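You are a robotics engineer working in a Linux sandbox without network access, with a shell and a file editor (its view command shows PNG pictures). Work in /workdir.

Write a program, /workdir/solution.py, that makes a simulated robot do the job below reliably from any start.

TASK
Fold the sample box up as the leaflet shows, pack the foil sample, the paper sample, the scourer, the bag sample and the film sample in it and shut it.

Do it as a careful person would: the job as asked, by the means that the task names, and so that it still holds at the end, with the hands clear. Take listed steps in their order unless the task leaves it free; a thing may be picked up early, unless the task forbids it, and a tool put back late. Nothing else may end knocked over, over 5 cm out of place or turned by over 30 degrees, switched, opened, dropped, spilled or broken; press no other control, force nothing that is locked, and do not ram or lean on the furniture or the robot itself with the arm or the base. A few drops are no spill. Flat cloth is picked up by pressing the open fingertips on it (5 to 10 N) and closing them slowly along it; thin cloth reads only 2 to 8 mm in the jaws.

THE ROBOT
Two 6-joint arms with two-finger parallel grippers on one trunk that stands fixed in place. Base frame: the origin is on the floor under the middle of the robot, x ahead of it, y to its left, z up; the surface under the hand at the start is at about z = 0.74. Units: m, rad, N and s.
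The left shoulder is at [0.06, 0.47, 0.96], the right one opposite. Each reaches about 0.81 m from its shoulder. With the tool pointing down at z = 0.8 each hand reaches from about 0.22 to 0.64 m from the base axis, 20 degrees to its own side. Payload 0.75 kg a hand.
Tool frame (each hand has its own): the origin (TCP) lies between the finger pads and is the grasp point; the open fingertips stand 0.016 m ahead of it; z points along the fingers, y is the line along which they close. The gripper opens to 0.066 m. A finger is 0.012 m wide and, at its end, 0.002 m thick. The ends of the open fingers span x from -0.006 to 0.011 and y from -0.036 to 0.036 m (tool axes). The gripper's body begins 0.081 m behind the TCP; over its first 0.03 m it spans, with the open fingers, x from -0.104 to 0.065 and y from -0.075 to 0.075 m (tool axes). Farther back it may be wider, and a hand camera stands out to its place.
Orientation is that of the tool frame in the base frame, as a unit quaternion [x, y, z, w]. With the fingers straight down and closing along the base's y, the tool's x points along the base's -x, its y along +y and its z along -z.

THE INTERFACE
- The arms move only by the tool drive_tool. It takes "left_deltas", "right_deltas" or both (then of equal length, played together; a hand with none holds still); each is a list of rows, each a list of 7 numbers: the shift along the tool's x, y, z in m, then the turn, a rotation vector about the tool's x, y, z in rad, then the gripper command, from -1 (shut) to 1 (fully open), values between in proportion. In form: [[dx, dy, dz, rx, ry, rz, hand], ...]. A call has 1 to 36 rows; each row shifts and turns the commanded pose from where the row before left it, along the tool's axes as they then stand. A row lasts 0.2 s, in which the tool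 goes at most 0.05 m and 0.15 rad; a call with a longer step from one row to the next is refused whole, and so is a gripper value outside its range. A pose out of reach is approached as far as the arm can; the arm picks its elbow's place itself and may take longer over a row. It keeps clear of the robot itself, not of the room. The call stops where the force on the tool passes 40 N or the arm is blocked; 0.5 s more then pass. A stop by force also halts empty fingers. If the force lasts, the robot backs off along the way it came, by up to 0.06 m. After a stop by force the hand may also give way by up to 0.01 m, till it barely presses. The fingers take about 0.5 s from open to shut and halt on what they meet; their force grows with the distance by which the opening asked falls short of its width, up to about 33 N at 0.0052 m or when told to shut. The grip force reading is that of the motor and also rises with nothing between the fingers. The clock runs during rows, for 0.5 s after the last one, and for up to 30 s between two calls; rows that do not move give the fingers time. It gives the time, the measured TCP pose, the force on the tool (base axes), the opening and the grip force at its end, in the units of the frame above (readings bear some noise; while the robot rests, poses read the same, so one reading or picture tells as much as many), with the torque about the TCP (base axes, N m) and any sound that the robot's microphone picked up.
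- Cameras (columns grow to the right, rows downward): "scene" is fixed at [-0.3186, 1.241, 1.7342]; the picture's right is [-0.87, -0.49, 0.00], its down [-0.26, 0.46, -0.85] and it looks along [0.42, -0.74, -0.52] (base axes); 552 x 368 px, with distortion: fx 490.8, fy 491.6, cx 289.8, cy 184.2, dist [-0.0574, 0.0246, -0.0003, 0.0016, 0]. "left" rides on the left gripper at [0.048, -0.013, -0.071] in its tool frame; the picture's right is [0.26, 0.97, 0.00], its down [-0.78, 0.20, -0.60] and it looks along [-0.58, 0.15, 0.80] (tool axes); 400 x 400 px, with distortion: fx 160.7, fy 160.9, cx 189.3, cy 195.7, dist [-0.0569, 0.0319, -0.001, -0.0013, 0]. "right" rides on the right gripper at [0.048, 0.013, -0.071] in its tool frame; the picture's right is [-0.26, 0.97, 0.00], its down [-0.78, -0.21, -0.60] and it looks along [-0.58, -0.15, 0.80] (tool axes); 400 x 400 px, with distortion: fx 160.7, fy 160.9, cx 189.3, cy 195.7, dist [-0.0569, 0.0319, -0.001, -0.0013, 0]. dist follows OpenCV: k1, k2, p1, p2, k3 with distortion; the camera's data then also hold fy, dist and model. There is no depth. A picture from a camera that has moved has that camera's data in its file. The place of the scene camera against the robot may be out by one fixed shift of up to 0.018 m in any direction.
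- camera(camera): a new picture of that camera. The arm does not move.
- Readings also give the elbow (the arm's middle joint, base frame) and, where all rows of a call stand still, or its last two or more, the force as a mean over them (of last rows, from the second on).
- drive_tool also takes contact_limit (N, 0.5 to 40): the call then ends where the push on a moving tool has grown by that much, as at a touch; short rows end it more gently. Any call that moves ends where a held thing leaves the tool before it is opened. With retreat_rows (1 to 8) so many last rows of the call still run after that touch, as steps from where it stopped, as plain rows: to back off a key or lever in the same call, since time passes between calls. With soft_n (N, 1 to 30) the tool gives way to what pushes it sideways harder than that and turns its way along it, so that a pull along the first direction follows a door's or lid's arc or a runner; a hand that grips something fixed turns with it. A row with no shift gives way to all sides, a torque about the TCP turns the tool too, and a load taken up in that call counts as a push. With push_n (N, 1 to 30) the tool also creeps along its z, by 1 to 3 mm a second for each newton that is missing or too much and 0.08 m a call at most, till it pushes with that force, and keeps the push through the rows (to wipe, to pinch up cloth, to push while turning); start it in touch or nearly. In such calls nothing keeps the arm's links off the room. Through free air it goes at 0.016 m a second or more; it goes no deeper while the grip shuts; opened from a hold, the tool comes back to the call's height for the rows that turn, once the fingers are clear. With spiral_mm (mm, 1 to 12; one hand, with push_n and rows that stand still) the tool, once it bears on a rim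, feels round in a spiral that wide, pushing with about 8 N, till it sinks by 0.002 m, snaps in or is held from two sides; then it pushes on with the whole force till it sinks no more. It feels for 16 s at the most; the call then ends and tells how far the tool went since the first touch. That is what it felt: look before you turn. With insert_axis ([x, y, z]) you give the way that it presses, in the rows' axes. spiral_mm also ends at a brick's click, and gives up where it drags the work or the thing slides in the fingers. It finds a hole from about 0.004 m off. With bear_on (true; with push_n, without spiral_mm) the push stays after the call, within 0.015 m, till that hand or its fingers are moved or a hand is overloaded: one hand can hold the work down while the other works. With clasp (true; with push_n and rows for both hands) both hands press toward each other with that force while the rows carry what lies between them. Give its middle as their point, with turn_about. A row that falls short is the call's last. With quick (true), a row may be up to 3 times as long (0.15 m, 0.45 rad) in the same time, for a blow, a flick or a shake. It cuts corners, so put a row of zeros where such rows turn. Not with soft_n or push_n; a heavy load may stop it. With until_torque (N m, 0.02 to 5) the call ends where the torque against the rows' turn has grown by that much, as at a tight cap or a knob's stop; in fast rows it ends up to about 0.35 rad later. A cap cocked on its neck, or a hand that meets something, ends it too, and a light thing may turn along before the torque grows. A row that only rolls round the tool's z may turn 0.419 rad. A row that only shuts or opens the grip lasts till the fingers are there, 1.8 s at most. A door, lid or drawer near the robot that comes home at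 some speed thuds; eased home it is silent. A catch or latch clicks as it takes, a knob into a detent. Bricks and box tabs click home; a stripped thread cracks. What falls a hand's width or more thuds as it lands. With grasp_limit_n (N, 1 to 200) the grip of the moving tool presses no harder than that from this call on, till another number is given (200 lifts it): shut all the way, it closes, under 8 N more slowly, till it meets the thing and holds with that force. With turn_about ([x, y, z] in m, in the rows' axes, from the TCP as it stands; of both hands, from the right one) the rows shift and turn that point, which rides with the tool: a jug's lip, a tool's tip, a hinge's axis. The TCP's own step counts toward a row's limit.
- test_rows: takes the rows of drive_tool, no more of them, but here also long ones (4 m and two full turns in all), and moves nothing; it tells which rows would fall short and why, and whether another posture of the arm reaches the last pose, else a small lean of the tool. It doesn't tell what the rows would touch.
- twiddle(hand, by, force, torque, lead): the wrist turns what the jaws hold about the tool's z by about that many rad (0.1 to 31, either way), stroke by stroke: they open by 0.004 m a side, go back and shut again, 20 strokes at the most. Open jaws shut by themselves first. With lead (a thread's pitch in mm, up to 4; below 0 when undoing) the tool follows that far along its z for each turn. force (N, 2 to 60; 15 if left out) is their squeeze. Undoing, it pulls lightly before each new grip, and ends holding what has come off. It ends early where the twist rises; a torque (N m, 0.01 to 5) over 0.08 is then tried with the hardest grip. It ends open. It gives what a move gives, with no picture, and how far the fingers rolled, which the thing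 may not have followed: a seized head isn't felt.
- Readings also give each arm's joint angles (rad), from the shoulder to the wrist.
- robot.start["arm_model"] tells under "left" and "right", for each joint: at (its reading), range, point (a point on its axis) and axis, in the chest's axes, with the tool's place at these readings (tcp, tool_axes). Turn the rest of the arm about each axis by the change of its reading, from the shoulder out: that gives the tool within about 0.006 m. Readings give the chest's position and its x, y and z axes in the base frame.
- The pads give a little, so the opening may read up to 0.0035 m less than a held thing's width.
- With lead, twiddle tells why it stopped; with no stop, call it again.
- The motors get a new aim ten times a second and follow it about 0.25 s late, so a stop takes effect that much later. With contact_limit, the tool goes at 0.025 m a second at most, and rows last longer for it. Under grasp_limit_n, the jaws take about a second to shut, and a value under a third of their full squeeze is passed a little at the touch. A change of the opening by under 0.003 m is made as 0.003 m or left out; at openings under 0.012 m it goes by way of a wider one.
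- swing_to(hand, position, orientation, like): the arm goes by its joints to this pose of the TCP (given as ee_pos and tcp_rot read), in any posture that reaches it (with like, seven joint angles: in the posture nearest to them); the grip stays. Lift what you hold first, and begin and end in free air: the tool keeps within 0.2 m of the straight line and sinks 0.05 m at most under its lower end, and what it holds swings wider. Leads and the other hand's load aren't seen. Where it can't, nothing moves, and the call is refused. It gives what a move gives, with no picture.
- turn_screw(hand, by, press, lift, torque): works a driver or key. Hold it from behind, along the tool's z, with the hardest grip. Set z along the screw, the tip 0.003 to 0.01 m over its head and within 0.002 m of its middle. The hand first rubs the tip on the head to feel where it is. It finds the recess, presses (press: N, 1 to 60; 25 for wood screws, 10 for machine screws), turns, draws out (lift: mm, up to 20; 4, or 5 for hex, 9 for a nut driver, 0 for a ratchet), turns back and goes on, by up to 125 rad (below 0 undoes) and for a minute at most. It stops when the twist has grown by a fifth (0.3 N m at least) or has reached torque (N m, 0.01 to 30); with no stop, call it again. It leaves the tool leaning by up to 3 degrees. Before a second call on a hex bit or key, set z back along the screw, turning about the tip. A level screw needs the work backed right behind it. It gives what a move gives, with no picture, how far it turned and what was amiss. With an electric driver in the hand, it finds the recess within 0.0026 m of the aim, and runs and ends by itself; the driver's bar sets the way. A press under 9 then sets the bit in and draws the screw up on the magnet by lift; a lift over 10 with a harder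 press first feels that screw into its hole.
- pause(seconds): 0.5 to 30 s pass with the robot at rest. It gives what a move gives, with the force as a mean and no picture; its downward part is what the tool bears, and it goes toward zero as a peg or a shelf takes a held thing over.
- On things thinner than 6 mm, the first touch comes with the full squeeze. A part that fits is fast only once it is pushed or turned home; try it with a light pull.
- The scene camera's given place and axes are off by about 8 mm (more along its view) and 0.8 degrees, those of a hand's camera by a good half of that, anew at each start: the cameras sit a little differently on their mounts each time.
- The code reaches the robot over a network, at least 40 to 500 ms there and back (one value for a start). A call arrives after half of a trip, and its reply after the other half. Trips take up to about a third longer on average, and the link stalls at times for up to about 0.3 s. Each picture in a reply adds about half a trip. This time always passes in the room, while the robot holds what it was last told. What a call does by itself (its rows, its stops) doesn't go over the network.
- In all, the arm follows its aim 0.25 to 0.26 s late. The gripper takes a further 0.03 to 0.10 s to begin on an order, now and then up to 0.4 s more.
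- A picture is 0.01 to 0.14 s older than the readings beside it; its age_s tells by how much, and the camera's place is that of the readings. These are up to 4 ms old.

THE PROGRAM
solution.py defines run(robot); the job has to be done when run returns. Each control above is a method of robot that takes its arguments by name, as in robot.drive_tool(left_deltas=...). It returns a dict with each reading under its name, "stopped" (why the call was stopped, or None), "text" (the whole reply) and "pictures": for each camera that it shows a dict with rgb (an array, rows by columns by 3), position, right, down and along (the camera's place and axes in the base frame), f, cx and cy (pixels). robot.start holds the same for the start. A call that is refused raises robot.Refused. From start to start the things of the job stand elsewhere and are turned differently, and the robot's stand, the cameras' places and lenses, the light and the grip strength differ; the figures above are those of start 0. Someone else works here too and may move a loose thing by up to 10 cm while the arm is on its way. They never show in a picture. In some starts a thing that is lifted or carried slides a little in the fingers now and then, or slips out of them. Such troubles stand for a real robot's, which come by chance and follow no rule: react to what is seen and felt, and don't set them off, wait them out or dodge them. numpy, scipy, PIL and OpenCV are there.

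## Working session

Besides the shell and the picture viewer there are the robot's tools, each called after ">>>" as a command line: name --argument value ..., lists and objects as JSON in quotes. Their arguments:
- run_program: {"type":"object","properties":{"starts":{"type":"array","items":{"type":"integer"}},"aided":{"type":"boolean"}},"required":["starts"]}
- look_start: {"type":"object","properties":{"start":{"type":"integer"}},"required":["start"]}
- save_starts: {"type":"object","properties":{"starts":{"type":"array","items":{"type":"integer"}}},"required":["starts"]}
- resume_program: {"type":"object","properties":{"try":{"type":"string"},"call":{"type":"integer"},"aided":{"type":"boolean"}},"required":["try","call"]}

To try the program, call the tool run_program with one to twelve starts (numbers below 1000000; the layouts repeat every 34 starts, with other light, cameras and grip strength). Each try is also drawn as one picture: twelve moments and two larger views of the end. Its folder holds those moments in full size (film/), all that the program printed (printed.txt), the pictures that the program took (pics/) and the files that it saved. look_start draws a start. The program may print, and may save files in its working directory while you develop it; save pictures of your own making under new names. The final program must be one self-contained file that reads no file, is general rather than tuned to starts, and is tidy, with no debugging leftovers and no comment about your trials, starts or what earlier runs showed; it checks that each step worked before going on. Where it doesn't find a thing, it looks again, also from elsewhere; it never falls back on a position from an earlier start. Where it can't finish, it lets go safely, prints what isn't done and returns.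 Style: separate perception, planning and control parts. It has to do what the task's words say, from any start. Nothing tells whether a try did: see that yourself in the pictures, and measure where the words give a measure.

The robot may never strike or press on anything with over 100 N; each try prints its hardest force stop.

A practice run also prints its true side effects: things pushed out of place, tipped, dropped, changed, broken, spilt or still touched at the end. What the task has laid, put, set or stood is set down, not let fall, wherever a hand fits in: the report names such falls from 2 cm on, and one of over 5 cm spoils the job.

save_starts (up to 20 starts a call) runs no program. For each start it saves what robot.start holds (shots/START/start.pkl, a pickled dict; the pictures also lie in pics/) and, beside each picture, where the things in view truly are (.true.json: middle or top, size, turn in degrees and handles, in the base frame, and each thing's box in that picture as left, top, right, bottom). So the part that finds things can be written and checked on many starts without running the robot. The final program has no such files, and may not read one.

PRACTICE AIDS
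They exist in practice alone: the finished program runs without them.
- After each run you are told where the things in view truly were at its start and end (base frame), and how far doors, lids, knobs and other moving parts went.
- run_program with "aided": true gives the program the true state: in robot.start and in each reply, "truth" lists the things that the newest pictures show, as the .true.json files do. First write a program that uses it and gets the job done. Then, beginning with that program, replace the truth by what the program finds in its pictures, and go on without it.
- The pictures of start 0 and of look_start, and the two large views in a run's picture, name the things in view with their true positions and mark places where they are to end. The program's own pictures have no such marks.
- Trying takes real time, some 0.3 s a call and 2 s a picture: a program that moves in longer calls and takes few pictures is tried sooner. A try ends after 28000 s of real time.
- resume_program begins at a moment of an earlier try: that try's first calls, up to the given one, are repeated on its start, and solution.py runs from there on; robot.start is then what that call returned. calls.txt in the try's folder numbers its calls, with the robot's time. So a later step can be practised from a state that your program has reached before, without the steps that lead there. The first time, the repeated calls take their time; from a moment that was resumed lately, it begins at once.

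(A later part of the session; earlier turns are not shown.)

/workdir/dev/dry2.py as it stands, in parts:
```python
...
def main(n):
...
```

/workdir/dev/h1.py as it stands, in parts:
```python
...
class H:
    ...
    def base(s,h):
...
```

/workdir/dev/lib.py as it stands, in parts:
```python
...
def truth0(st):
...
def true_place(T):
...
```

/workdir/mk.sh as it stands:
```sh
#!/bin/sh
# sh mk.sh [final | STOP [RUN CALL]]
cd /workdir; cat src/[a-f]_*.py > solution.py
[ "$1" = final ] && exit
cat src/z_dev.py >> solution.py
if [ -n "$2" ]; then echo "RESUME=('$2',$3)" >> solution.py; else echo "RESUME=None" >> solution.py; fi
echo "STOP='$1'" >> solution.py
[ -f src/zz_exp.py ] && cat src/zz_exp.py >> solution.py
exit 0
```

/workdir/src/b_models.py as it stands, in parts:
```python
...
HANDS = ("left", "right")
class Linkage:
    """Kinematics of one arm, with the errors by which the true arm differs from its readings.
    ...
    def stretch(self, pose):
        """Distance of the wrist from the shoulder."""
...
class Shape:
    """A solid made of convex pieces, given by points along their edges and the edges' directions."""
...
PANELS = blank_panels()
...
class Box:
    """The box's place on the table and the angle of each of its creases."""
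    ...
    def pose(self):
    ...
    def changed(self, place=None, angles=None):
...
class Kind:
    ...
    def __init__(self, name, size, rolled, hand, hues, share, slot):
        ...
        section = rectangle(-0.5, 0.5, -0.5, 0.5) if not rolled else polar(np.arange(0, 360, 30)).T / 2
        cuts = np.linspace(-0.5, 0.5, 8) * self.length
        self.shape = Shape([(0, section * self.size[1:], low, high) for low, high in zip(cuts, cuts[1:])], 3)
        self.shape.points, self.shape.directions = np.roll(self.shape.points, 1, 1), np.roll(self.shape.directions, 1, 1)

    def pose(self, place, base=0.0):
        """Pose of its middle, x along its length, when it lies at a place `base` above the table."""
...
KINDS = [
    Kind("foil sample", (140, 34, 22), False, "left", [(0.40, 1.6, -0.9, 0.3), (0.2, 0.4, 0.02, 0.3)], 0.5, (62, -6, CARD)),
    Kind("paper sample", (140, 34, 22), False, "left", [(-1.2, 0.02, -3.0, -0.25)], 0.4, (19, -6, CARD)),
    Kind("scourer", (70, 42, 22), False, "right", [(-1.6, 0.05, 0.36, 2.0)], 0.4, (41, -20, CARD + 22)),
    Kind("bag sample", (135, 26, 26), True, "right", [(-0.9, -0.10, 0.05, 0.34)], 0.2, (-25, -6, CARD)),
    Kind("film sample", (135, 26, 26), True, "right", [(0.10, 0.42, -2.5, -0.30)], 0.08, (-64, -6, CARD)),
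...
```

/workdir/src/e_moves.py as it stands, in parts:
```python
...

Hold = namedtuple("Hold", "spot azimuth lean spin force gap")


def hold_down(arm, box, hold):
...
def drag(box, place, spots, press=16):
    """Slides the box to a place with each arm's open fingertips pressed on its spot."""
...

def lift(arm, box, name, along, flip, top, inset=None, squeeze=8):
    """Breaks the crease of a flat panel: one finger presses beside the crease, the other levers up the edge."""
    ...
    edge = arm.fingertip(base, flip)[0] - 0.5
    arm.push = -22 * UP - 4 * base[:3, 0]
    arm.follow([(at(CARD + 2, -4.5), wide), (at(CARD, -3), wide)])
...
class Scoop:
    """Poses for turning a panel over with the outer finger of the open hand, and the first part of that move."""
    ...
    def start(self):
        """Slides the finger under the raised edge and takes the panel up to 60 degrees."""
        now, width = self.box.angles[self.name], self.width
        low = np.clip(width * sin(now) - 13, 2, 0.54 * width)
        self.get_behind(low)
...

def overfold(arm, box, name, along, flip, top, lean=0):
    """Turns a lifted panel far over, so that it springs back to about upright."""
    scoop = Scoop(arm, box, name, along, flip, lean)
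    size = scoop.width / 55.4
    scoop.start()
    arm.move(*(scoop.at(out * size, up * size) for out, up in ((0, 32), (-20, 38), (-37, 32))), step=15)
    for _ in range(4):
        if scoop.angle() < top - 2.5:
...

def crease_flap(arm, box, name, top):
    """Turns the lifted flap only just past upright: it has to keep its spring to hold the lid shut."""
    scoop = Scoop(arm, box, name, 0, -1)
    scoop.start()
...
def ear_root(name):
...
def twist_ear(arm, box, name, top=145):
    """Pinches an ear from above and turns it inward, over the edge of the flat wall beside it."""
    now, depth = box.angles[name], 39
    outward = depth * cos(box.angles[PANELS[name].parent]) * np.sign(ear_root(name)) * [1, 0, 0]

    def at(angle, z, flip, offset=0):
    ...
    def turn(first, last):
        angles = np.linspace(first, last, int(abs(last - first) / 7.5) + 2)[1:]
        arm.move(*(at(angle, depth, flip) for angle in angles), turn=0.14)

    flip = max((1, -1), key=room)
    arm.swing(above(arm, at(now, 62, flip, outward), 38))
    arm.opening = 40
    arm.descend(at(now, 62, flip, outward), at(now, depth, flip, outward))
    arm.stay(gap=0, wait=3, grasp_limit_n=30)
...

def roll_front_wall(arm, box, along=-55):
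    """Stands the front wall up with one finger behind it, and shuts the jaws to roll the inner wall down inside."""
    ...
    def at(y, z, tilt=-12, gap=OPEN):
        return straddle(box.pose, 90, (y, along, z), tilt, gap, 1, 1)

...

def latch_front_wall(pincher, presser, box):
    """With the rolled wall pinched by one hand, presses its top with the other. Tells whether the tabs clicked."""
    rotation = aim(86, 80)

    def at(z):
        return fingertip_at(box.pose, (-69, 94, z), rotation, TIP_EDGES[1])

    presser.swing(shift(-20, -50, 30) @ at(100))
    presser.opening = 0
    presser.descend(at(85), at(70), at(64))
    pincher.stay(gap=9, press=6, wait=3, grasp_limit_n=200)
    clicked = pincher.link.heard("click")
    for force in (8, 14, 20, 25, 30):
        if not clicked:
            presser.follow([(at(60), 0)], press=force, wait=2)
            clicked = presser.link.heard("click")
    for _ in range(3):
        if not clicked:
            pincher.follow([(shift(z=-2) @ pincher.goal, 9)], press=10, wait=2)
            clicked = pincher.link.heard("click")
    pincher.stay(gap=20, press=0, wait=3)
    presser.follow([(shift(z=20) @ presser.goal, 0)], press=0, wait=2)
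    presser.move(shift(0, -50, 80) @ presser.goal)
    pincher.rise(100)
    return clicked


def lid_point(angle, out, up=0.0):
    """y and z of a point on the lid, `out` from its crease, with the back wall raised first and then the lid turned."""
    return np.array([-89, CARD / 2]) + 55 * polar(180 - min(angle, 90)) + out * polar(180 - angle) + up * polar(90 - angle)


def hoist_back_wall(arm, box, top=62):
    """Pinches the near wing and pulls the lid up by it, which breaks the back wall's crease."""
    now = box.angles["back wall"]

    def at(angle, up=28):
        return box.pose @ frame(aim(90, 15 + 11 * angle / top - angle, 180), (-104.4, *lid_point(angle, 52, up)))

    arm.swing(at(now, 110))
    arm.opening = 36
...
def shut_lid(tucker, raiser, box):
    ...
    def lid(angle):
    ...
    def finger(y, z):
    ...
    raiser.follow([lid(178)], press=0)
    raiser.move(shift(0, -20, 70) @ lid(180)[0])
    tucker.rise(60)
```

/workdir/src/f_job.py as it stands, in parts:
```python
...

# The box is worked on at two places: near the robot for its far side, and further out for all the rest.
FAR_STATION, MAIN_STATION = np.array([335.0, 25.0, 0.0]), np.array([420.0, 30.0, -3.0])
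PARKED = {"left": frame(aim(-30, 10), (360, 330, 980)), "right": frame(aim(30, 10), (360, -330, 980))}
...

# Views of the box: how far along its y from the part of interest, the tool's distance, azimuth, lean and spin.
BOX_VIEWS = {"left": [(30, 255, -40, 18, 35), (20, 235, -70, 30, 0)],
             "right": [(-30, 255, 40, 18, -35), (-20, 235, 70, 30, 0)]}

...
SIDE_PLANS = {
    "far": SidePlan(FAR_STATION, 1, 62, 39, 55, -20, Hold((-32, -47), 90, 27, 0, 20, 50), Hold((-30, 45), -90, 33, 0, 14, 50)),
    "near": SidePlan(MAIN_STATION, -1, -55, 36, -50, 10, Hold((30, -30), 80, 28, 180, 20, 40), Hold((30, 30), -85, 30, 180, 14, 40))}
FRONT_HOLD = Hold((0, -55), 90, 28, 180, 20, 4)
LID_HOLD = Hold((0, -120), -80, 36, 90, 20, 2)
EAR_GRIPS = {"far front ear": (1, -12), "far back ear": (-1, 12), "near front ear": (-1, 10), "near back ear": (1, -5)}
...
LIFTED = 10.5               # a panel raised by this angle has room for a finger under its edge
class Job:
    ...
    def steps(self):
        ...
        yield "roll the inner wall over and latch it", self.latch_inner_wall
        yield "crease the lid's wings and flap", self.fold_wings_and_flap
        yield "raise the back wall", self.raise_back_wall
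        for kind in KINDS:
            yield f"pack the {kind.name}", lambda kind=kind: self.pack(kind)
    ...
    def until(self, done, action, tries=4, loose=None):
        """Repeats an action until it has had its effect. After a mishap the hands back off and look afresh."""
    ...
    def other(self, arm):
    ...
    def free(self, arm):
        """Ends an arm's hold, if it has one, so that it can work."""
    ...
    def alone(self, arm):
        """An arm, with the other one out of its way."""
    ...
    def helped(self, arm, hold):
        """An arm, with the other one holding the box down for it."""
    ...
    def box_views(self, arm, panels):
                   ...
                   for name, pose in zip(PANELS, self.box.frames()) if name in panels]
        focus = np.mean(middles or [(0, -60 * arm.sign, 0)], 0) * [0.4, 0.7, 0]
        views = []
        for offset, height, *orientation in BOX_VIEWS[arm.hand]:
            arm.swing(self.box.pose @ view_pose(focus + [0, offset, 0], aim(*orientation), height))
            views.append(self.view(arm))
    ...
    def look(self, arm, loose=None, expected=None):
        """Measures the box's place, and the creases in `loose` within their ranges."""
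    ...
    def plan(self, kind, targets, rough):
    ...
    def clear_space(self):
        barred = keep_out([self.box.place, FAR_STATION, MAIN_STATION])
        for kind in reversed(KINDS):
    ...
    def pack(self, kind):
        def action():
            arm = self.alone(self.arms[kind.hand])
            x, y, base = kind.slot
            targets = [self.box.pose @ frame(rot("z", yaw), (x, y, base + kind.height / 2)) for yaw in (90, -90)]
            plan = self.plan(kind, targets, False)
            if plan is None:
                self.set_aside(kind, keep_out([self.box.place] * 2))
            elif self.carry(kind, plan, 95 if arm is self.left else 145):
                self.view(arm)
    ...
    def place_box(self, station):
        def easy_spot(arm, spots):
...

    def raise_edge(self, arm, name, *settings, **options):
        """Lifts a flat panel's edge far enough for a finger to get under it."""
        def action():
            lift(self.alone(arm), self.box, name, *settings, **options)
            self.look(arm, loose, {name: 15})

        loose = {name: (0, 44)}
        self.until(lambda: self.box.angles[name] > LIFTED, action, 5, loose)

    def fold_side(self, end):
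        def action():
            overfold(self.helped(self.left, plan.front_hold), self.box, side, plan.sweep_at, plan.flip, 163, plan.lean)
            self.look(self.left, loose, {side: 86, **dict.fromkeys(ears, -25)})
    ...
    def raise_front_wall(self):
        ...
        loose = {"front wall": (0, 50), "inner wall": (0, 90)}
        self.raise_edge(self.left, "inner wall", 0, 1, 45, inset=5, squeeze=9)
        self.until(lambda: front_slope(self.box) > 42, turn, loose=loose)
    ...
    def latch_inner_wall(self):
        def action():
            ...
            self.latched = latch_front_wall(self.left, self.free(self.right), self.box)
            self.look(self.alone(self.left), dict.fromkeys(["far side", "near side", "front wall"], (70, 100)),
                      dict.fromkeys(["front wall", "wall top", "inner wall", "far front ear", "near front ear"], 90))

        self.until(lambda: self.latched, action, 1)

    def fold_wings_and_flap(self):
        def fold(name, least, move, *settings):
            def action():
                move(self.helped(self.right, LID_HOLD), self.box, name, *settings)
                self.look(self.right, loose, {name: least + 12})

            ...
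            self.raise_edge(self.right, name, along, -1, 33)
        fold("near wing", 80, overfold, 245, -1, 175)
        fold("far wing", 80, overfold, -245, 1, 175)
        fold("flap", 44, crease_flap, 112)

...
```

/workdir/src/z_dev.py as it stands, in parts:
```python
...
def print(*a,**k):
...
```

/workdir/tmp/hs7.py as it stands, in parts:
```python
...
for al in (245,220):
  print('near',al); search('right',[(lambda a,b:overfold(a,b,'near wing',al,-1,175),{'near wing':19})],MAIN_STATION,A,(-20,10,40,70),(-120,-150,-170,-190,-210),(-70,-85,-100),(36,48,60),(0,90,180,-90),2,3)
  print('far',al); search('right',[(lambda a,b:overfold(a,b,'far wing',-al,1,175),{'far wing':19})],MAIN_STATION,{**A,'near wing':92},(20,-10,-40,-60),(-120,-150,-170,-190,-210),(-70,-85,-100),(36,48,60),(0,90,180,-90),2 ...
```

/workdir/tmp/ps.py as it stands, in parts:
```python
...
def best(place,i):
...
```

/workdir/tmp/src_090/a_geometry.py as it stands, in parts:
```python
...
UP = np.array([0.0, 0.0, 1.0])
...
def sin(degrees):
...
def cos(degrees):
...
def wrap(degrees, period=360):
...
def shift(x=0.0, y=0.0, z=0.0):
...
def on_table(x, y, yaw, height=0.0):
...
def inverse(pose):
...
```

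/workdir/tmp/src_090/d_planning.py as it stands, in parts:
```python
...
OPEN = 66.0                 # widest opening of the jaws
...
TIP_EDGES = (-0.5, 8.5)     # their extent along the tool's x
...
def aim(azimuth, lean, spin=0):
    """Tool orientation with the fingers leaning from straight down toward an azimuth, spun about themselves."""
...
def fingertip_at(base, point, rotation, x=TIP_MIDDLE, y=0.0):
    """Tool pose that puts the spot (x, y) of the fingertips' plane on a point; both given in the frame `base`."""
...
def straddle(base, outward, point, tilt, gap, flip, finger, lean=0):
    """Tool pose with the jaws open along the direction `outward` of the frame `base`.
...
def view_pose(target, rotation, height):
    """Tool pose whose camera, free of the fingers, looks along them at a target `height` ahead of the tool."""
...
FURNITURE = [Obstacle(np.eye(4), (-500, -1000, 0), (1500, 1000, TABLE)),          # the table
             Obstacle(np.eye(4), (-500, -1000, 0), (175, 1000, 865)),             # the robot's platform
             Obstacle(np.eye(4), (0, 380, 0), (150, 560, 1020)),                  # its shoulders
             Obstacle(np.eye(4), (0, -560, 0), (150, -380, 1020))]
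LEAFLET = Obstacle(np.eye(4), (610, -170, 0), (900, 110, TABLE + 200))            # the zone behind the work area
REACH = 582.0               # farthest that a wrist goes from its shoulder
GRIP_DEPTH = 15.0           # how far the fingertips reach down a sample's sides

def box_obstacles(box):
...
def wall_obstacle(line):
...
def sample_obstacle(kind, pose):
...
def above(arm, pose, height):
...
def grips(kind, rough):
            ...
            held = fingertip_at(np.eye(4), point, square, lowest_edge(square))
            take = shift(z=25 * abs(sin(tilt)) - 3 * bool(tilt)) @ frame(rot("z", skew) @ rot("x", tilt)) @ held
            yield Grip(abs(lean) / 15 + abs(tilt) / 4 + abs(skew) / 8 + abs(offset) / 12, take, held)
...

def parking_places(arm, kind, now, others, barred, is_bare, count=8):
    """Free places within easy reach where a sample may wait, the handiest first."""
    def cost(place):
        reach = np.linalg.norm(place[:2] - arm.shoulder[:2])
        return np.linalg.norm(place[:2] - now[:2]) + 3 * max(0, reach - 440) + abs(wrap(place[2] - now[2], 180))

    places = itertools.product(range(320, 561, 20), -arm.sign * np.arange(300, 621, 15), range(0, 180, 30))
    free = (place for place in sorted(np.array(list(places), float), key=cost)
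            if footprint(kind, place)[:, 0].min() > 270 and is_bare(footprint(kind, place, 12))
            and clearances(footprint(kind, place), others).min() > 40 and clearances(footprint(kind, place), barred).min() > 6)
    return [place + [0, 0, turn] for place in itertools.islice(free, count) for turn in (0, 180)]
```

View /workdir/tmp/a.png

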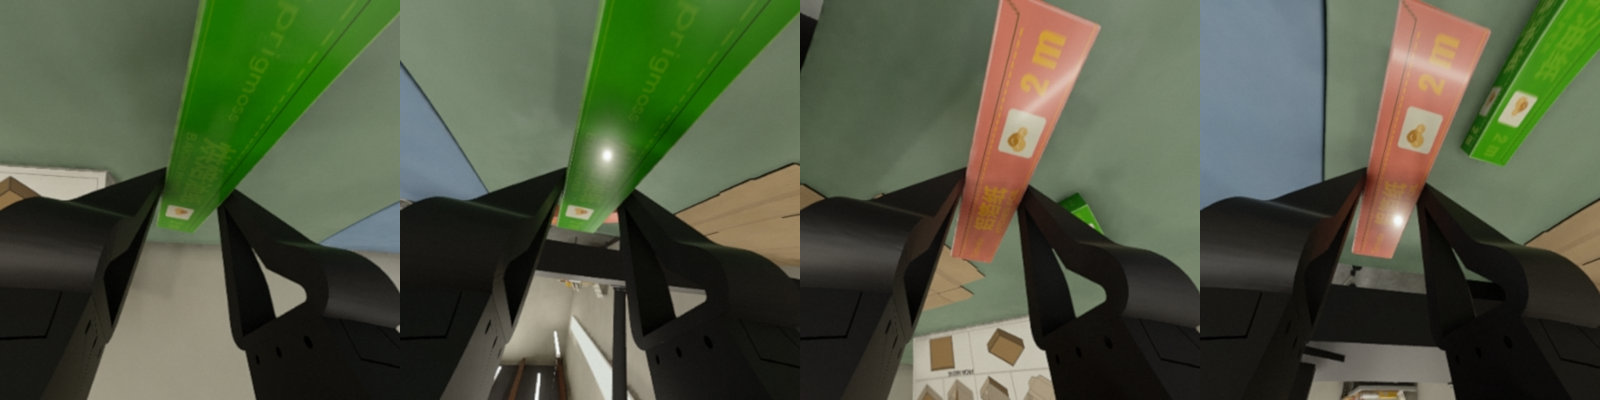

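```bash
cd /workdir; cp -r src tmp/src_093; python3 - <<'P'
def sub(p,a,b):
    s=open(p).read(); assert s.count(a)==1,(p,a,s.count(a)); open(p,'w').write(s.replace(a,b))
B='src/b_models.py'; D='src/d_planning.py'; M='src/e_moves.py'; J='src/f_job.py'
sub(B,"""        cuts = np.linspace(-0.5, 0.5, 8) * self.length
        self.shape = Shape([(0, section * self.size[1:], low, high) for low, high in zip(cuts, cuts[1:])], 3)
""","""        cuts = np.linspace(-0.5, 0.5, 5) * self.length
        self.shape = Shape([(0, section * self.size[1:], low, high) for low, high in zip(cuts, cuts[1:])], 4)
""")
sub(D,"GRIP_DEPTH = 15.0 ","GRIP_DEPTH = 17.0 ")
# lift
sub(M,"def lift(arm, box, name, along, flip, top, inset=None, squeeze=8):","def lift(arm, box, name, along, flip, top, squeeze, inset=None):")
sub(M,"arm.push = -22 * UP - 4 * base[:3, 0]","arm.push = -(18 + squeeze / 2) * UP - squeeze / 2 * base[:3, 0]")
# scoop
sub(M,"low = np.clip(width * sin(now) - 13, 2, 0.54 * width)","low = np.clip(width * sin(0.6 * now) - 8, 2, 0.54 * width)")
sub(M,'''def overfold(arm, box, name, along, flip, top, lean=0):
    """Turns a lifted panel far over, so that it springs back to about upright."""
    scoop = Scoop(arm, box, name, along, flip, lean)
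    size = scoop.width / 55.4
    scoop.start()
    arm.move(*(scoop.at(out * size, up * size) for out, up in ((0, 32), (-20, 38), (-37, 32))), step=15)
''','''def overfold(arm, holder, box, name, along, flip, top, lean=0):
    """Turns a lifted panel far over, so that it springs back to about upright."""
    scoop, held_at = Scoop(arm, box, name, along, flip, lean), holder.pose
    size = scoop.width / 55.4
    scoop.start()
    arm.move(*(scoop.at(out * size, up * size) for out, up in ((4, 44), (-17, 41), (-33, 30))), step=15)
    scoop.box = box.changed(box.place + np.r_[(holder.pose - held_at)[:2, 3], 0])
''')
sub(M,"def crease_flap(arm, box, name, top):","def crease_flap(arm, box, top=112):")
sub(M,"scoop = Scoop(arm, box, name, 0, -1)",'scoop = Scoop(arm, box, "flap", 0, -1)')
# twist
sub(M,'''    now, depth = box.angles[name], 39
    outward = depth * cos(box.angles[PANELS[name].parent]) * np.sign(ear_root(name)) * [1, 0, 0]
''','''    now, depth, outward = box.angles[name], 39, np.sign(ear_root(name)) * [1, 0, 0]
    leaning = depth * cos(box.angles[PANELS[name].parent]) * outward
    clear = 6 * outward + 3 * UP        # tips the side outward, so that the ear's foot passes over the floor's edge
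''')
sub(M,"arm.move(*(at(angle, depth, flip) for angle in angles), turn=0.14)","arm.move(*(at(angle, depth, flip, clear) for angle in angles), turn=0.14)")
sub(M,"""    arm.swing(above(arm, at(now, 62, flip, outward), 38))
    arm.opening = 40
    arm.descend(at(now, 62, flip, outward), at(now, depth, flip, outward))""","""    arm.swing(above(arm, at(now, 62, flip, leaning), 38))
    arm.opening = 40
    arm.descend(at(now, 62, flip, leaning), at(now, depth, flip, leaning))""")
# latch
s=open(M).read(); a=s.index("def latch_front_wall"); b=s.index("def lid_point")
s=s[:a]+'''def latch_front_wall(pincher, presser, box):
    """With the rolled wall pinched by one hand, presses its top with the other. Tells whether the tabs clicked."""
    def top(z):
        return fingertip_at(box.pose, (-69, 94, z), aim(86, 80), TIP_EDGES[1])

    def clicks(squeeze, sway):
        pincher.follow([(box.pose @ shift(y=sway) @ inverse(box.pose) @ pinch, 0)], press=6, wait=3, grasp_limit_n=squeeze)
        for force in (14, 22, 28, 33):
            if not pincher.link.heard("click"):
                presser.follow([(top(60), 0)], press=force, wait=2)
        return pincher.link.heard("click")

    pinch = pincher.goal
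    presser.swing(shift(-20, -50, 30) @ top(100))
    presser.opening = 0
    presser.descend(top(85), top(70), top(64))
    clicked = any(clicks(squeeze, sway) for squeeze, sway in ((5, 0), (3, -3), (9, 3), (4, 0)))
    pincher.stay(gap=30, press=0, wait=3)
    presser.follow([(top(59), 0)], press=26 if clicked else 12, wait=2)
    if clicked:
        pincher.rise(100)
    else:
        pincher.follow([(straddle(box.pose, 90, (96, ROLL_AT, z), tilt, OPEN, 1, 1), OPEN)
                        for z, tilt in ((15, 0), (20, -12), (30, -25), (45, -38), (55, -50), (75, -50), (105, -35))])
    presser.follow([(top(80), 0)], press=0, wait=2)
    presser.move(shift(0, -50, 80) @ presser.goal)
    return clicked


def shift_box(arm, box, place):
    """Slides the box to a place by its latched front wall."""
    def at(place, z):
        return straddle(on_table(*place), 90, (85.6, 0, z), 0, -1, 1, -1)

    arm.swing(at(box.place, 120))
    arm.opening = 40
    arm.descend(at(box.place, 70), at(box.place, 38))
    arm.stay(gap=0, wait=5, grasp_limit_n=12)
    arm.move(at(place, 38), step=10, turn=0.04)
    arm.correct()
    arm.move(arm.goal)
    arm.stay(gap=40, wait=2)
    arm.relax()
    arm.rise(90)


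'''+s[b:]
s=s.replace("def roll_front_wall(arm, box, along=-55):","def roll_front_wall(arm, box):").replace("return straddle(box.pose, 90, (y, along, z), tilt, gap, 1, 1)","return straddle(box.pose, 90, (y, ROLL_AT, z), tilt, gap, 1, 1)")
s=s.replace('''Hold = namedtuple("Hold", "spot azimuth lean spin force gap")
''','''Hold = namedtuple("Hold", "spot azimuth lean spin force gap")
ROLL_AT = -55               # where along the front wall it is pinched: at one tab, with room to press over the other
''')
s=s.replace('''    raiser.move(shift(0, -20, 70) @ lid(180)[0])
    tucker.rise(60)
''','''    raiser.move(shift(0, -20, 70) @ lid(180)[0])
    raiser.move(shift(0, -90, 10) @ raiser.goal)
    tucker.descend(finger(78, 72), finger(78, 63))
    tucker.follow([(finger(78, 61), 0)], press=22, wait=2)
    tucker.rise(70)
''')
open(M,'w').write(s)
# job
sub(J,'''# The box is worked on at two places: near the robot for its far side, and further out for all the rest.
FAR_STATION, MAIN_STATION = np.array([335.0, 25.0, 0.0]), np.array([420.0, 30.0, -3.0])''','''# The box is worked on at three places, each within reach of both hands: near the robot for its far side,
# further out for the other creases, and in between for packing.
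FAR_STATION, MAIN_STATION, PACK_STATION = np.array([(335, 25, 0), (420, 30, -3), (390, 30, 0)], float)''')
sub(J,'''# Views of the box: how far along its y from the part of interest, the tool's distance, azimuth, lean and spin.
BOX_VIEWS = {"left": [(30, 255, -40, 18, 35), (20, 235, -70, 30, 0)],
             "right": [(-30, 255, 40, 18, -35), (-20, 235, 70, 30, 0)]}''','''# Views of the box, one from over the part of interest and one from across the box: the share of that part's x
# and the distance along y from it at which the view is aimed, and the tool's distance, azimuth, lean and spin.
BOX_VIEWS = {"left": [(0.4, 30, 255, -40, 18, 35), (-0.35, 20, 235, -90, 30, 0)],
             "right": [(0.4, -30, 255, 40, 18, -35), (-0.35, -20, 235, 90, 30, 0)]}''')
sub(J,'''        focus = np.mean(middles or [(0, -60 * arm.sign, 0)], 0) * [0.4, 0.7, 0]
        views = []
        for offset, height, *orientation in BOX_VIEWS[arm.hand]:
            arm.swing(self.box.pose @ view_pose(focus + [0, offset, 0], aim(*orientation), height))''','''        x, y, _ = np.mean(middles or [(0, -60 * arm.sign, 0)], 0)
        views = []
        for share, offset, height, *orientation in BOX_VIEWS[arm.hand]:
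            arm.swing(self.box.pose @ view_pose((share * x, 0.7 * y + offset, 0), aim(*orientation), height))''')
sub(J,"Hold((-32, -47), 90, 27, 0, 20, 50)","Hold((-32, -47), 90, 27, 0, 24, 50)")
sub(J,"Hold((30, -30), 80, 28, 180, 20, 40), Hold((30, 30), -85, 30, 180, 14, 40)","Hold((12, -55), 70, 30, 180, 25, 4), Hold((24, 25), -65, 32, -90, 16, 4)")
sub(J,"LID_HOLD = Hold((0, -120), -80, 36, 90, 20, 2)","LID_HOLD = Hold((10, -120), -85, 46, 0, 24, 2)")
sub(J,"[self.box.place, FAR_STATION, MAIN_STATION]","[self.box.place, FAR_STATION, MAIN_STATION, PACK_STATION]")
sub(J,'''        yield "crease the lid's wings and flap", self.fold_wings_and_flap
        yield "raise the back wall", self.raise_back_wall
''','''        yield "place the box for its lid", lambda: self.place_box(MAIN_STATION)
        yield "crease the lid's wings and flap", self.fold_wings_and_flap
        yield "raise the back wall", self.raise_back_wall
        yield "place the box for packing", lambda: self.place_box(PACK_STATION)
''')
sub(J,'''        def action():
            spots = {self.left: easy_spot(self.left, [(x, y) for y in range(45, 166, 15) for x in range(-60, 61, 20)]),
                     self.right: easy_spot(self.right, [(x, y) for y in range(-270, -179, 15) for x in range(-60, 61, 20)])}
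            for arm in spots:
                self.free(arm)
            drag(self.box, station, spots)
            self.box''','''        def action():
            if self.latched:
                shift_box(self.alone(self.left), self.box, station)
            else:
                rows = {self.left: range(45, 166, 15), self.right: range(-270, -179, 15)}
                drag(self.box, station, {self.free(arm): easy_spot(arm, itertools.product(range(-60, 61, 20), ys))
                                         for arm, ys in rows.items()})
            self.box''')
sub(J,'''    def raise_edge(self, arm, name, *settings, **options):
        """Lifts a flat panel's edge far enough for a finger to get under it."""
        def action():
            lift(self.alone(arm), self.box, name, *settings, **options)
            self.look(arm, loose, {name: 15})

        loose = {name: (0, 44)}
        self.until(lambda: self.box.angles[name] > LIFTED, action, 5, loose)''','''    def raise_edge(self, arm, name, along, flip, top, inset=None):
        """Lifts a flat panel's edge far enough for a finger to get under it, squeezing harder if it slips."""
        def action():
            squeeze, aside = next(variants)
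            lift(self.alone(arm), self.box, name, along + aside, flip, top, squeeze, inset)
            self.look(arm, loose, {name: 15})

        loose, variants = {name: (0, 44)}, iter([(9, 0), (12, 0), (14, -10), (16, 10), (11, -5), (18, 5)])
        self.until(lambda: self.box.angles[name] > LIFTED, action, 6, loose)''')
sub(J,"overfold(self.helped(self.left, plan.front_hold), self.box, side,","overfold(self.helped(self.left, plan.front_hold), self.right, self.box, side,")
sub(J,'"inner wall", 0, 1, 45, inset=5, squeeze=9)','"inner wall", 0, 1, 45, inset=5)')
sub(J,'''            self.look(self.alone(self.left), dict.fromkeys(["far side", "near side", "front wall"], (70, 100)),
                      dict.fromkeys(["front wall", "wall top", "inner wall", "far front ear", "near front ear"], 90))

        self.until(lambda: self.latched, action, 1)''','''            if self.latched:
                self.look(self.alone(self.left), {}, dict.fromkeys(square, 90))
            else:
                self.look(self.alone(self.left), loose, {"front wall": 54, "wall top": 36, "inner wall": 72})

        square = ["front wall", "wall top", "inner wall", "far side", "near side", "far front ear", "near front ear"]
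        loose = {"front wall": (10, 90), "inner wall": (50, 110)}
        self.until(lambda: self.latched, action, 3, loose)''')
sub(J,'''        def fold(name, least, move, *settings):
            def action():
                move(self.helped(self.right, LID_HOLD), self.box, name, *settings)
''','''        def fold(name, least, move):
            def action():
                move(self.helped(self.right, LID_HOLD))
''')
sub(J,'''        fold("near wing", 80, overfold, 245, -1, 175)
        fold("far wing", 80, overfold, -245, 1, 175)
        fold("flap", 44, crease_flap, 112)''','''        fold("near wing", 80, lambda arm: overfold(arm, self.left, self.box, "near wing", 225, -1, 175))
        fold("far wing", 80, lambda arm: overfold(arm, self.left, self.box, "far wing", -225, 1, 175))
        fold("flap", 44, lambda arm: crease_flap(arm, self.box))''')
P
sed -i "s/overfold(a,b,/overfold(a,a,b,/g" tmp/hs6.py tmp/hs7.py; python3 dev/dry2.py 3 9 22 2>&1 | cut -c1-220 | tail -40
```

```text
3 t949 calls 594 cpu 7 pa~3.4 fo~0.2 fo>2.2 pa>0.8 sc>2.0 ba>1.2 fi>0.8
9 t800 calls 496 cpu 8 fi~0.0 ba~0.8 fo~0.0 fo>2.2 FAILED pack the paper sample: there is no way to take the paper sample @action<until
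22 t910 calls 573 cpu 6 fo~0.0 fo>2.2 pa>4.0 sc>2.0 ba>1.2 fi>0.8
fold up the far side | swing<box_views<look<fold_side | apart left 27 [3, 9, 22] 3
crease the lid's wings and | swing<box_views<look<fold | apart right 38 [3, 9, 22] 3
```

```bash
cd /workdir; python3 dev/dry2.py 2>&1 | cut -c1-200 | grep -v "^[0-9]* t[0-9]* calls [0-9]* cpu [0-9]* \([a-z~>0-9. ]*\)$" | tail -40; python3 - <<'P'
exec(open('/workdir/dev/lib.py').read())
T=truth0(9); print({k.name:(T[k.name]['centre'],T[k.name]['yaw']) for k in KINDS if k.name in T})
P
```

```text
9 t800 calls 496 cpu 9 fi~0.0 ba~0.8 fo~0.0 fo>2.2 FAILED pack the paper sample: there is no way to take the paper sample @action<until
21 t91 calls 55 cpu 12 fi~0.0 FAILED clear a space to work in: there is no way to take the bag sample @<lambda><until
fold up the far side | swing<box_views<look<fold_side | apart left 27 [0, 1, 2, 3] 33
crease the lid's wings and | swing<box_views<look<fold | apart right 38 [0, 1, 2, 3] 33
pack the scourer | glide<carry<_c<pack | furn right 4 [20] 1
{'foil sample': ([0.361, 0.324, 0.751], 128.0), 'paper sample': ([0.702, 0.248, 0.751], -119.0), 'scourer': ([0.424, -0.505, 0.751], -111.0), 'bag sample': ([0.341, -0.37, 0.753], 3.0), 'film sample': ([0.523, -0.39, 0.753], 21.0)}
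```

```bash
cd /workdir; cat > tmp/rch.py <<'P'
exec(open('/workdir/dev/lib.py').read())
L={h:Linkage(h) for h in HANDS}
def opts(n,k,box,wall=-640):
    T=truth0(n); pl=lambda k:np.array([*np.array(T[k.name]['centre'][:2])*1000,T[k.name]['yaw']]); arm=L[k.hand]; src=k.pose(pl(k))
    obs=dict(f=FURNITURE,l=[LEAFLET],w=[wall_obstacle((450,wall,0))],b=box_obstacles(box or Box(true_place(T))),s=[sample_obstacle(o,o.pose(pl(o))) for o in KINDS if o is not k and o.name in T])
    from collections import Counter; C=Counter(); best=[]
    for g in grips(k,True):
        t=src@g.take; s=strain(arm,t)
        bad=''.join(a for a,o in obs.items() if not gripper_fits(t,opening_for(k),o))
        if s<99: C[bad]+=1
        if not bad and arm.stretch(t)<600: best.append((round(arm.stretch(t)),round(s,1),round(g.cost,1)))
    print(n,k.name,pl(k),dict(C),sorted(best)[:3])
if __name__=='__main__':
  for GRIP_DEPTH in (15,16,17):
    opts(9,KINDS[1],Box(PACK_STATION)); opts(21,KINDS[3],None,-600)
P
python3 tmp/rch.py
```

```text
9 paper sample [ 702.  248. -119.] {'': 7, 'fb': 1} [(551, np.float64(1.3), 13.3), (554, np.float64(1.6), 12.5), (556, np.float64(1.8), 12.5)]
21 bag sample [ 388. -327.   -1.] {'fs': 42, 's': 42, '': 750, 'f': 61, 'fb': 32, 'b': 29} [(189, inf, 11.7), (191, inf, 9.7), (192, inf, 11.3)]
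9 paper sample [ 702.  248. -119.] {'f': 7, 'fb': 1} [(568, inf, 11.3), (575, inf, 10.5), (577, inf, 10.5)]
21 bag sample [ 388. -327.   -1.] {'fs': 43, 's': 46, '': 742, 'f': 59, 'fb': 33, 'b': 31, 'fbs': 1} [(189, inf, 11.7), (191, inf, 9.7), (192, inf, 11.3)]
9 paper sample [ 702.  248. -119.] {'f': 7, 'fb': 1} [(569, inf, 11.3), (575, inf, 10.5), (577, inf, 10.5)]
21 bag sample [ 388. -327.   -1.] {'fs': 43, 's': 48, '': 733, 'f': 59, 'fb': 34, 'b': 38, 'fbs': 1} [(190, inf, 11.7), (192, inf, 9.7), (193, inf, 8.8)]
```

```bash
cd /workdir; sed -i 's/\[self.box.place, FAR_STATION, MAIN_STATION, PACK_STATION\]/[self.box.place, FAR_STATION, MAIN_STATION]/' src/f_job.py; sed -i 's/25 \* abs(sin(tilt)) - 3 \* bool(tilt)/25 * abs(sin(tilt)) - bool(tilt)/' src/d_planning.py;  python3 dev/dry2.py 2>&1 | cut -c1-200 | grep -v "^[0-9]* t[0-9]* calls [0-9]* cpu [0-9]* \([a-z~>0-9. ]*\)$" | tail -40; sh mk.sh ''
```

```text
21 t91 calls 55 cpu 14 fi~0.0 FAILED clear a space to work in: there is no way to take the bag sample @<lambda><until
fold up the far side | swing<box_views<look<fold_side | apart left 27 [0, 1, 2, 3] 33
crease the lid's wings and | swing<box_views<look<fold | apart right 38 [0, 1, 2, 3] 33
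pack the scourer | glide<carry<_c<pack | furn right 4 [20] 1
```

```bash
cd /workdir; cat > tmp/pk.py <<'P'
exec(open('/workdir/dev/lib.py').read())
n=21; T=truth0(n); pl=lambda k:np.array([*np.array(T[k.name]['centre'][:2])*1000,T[k.name]['yaw']])
print(true_place(T),{k.name:pl(k) for k in KINDS if k.name in T})
LIB=1
exec(open('/workdir/dev/dry2.py').read())
_pp=parking_places
def parking_places(*a,**k):
    r=_pp(*a,**k); print(a[1].name,[p.tolist() for p in r[::2]]); return r
main(21)
P
python3 tmp/pk.py
```

```text
[377.  80. -12.] {'foil sample': array([ 519.,  334., -171.]), 'paper sample': array([326., 386., 147.]), 'scourer': array([ 452., -486.,   41.]), 'bag sample': array([ 388., -327.,   -1.]), 'film sample': array([ 560., -293.,   16.])}
film sample [[380.0, -435.0, 30.0], [360.0, -405.0, 0.0], [360.0, -435.0, 30.0], [340.0, -405.0, 0.0], [360.0, -450.0, 30.0], [340.0, -420.0, 0.0], [340.0, -435.0, 30.0], [340.0, -450.0, 30.0]]
bag sample [[340.0, -570.0, 0.0], [380.0, -585.0, 0.0], [400.0, -585.0, 0.0], [360.0, -585.0, 0.0], [420.0, -585.0, 0.0], [340.0, -555.0, 150.0], [340.0, -585.0, 0.0], [440.0, -585.0, 0.0]]
21 t91 calls 55 cpu 14 fi~0.0 FAILED clear a space to work in: there is no way to take the bag sample @<lambda><until
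```

```bash
cd /workdir; python3 - <<'P'
def sub(p,a,b):
    s=open(p).read(); assert s.count(a)==1,(p,a,s.count(a)); open(p,'w').write(s.replace(a,b))
D='src/d_planning.py'; J='src/f_job.py'
s=open(D).read(); a=s.index("def parking_places")
s=s[:a]+'''def parking_places(arm, kind, now, others, barred, is_bare, count=8):
    """Free places within easy reach where a sample may wait: the handiest first, and cramped ones last."""
    def cost(place):
        reach = np.linalg.norm(place[:2] - arm.shoulder[:2])
        return np.linalg.norm(place[:2] - now[:2]) + 3 * max(0, reach - 440) + abs(wrap(place[2] - now[2], 180))

    def suits(place, room):
        under, hands = footprint(kind, place), (kind.pose(place) @ grip.take for grip in grips(kind, False) if grip.cost < 1.3)
        return (under[:, 0].min() > 270 and is_bare(footprint(kind, place, 12)) and clearances(under, others).min() > room
                and clearances(under, barred).min() > 6
                and any(strain(arm, hand) < 3 and gripper_fits(hand, opening_for(kind), FURNITURE + arm.barriers) for hand in hands))

    grid = itertools.product(range(300, 581, 20), -arm.sign * np.arange(300, 621, 15), range(0, 180, 30))
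    places = sorted(np.array(list(grid), float), key=cost)
    free = (place for room in (40, 28, 16) for place in places if suits(place, room))
    return [place + [0, 0, turn] for place in itertools.islice(free, count) for turn in (0, 180)]


'''
open(D,'w').write(s)
P
python3 tmp/pk.py
```

```text
[377.  80. -12.] {'foil sample': array([ 519.,  334., -171.]), 'paper sample': array([326., 386., 147.]), 'scourer': array([ 452., -486.,   41.]), 'bag sample': array([ 388., -327.,   -1.]), 'film sample': array([ 560., -293.,   16.])}
film sample [[380.0, -435.0, 30.0], [360.0, -405.0, 0.0], [360.0, -435.0, 30.0], [340.0, -405.0, 0.0], [360.0, -450.0, 30.0], [340.0, -420.0, 0.0], [340.0, -435.0, 30.0], [340.0, -450.0, 30.0]]
bag sample [[540.0, -450.0, 120.0], [560.0, -405.0, 0.0], [520.0, -540.0, 60.0], [540.0, -495.0, 60.0], [560.0, -390.0, 30.0], [560.0, -435.0, 150.0], [540.0, -510.0, 60.0], [540.0, -525.0, 60.0]]
21 t954 calls 597 cpu 13 fi~0.0 ba~0.0 fo>2.4 pa>0.8 sc>2.0 ba>1.2 fi>0.8
```

```bash
cd /workdir; python3 dev/dry2.py 2>&1 | cut -c1-200 | grep -v "^[0-9]* t[0-9]* calls [0-9]* cpu [0-9]* \([a-z~>0-9. ]*\)$" | tail -40; sh mk.sh ''
```

```text
fold up the far side | swing<box_views<look<fold_side | apart left 27 [0, 1, 2, 3] 34
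crease the lid's wings and | swing<box_views<look<fold | apart right 38 [0, 1, 2, 3] 34
pack the scourer | glide<carry<_c<pack | furn right 4 [20] 1
```

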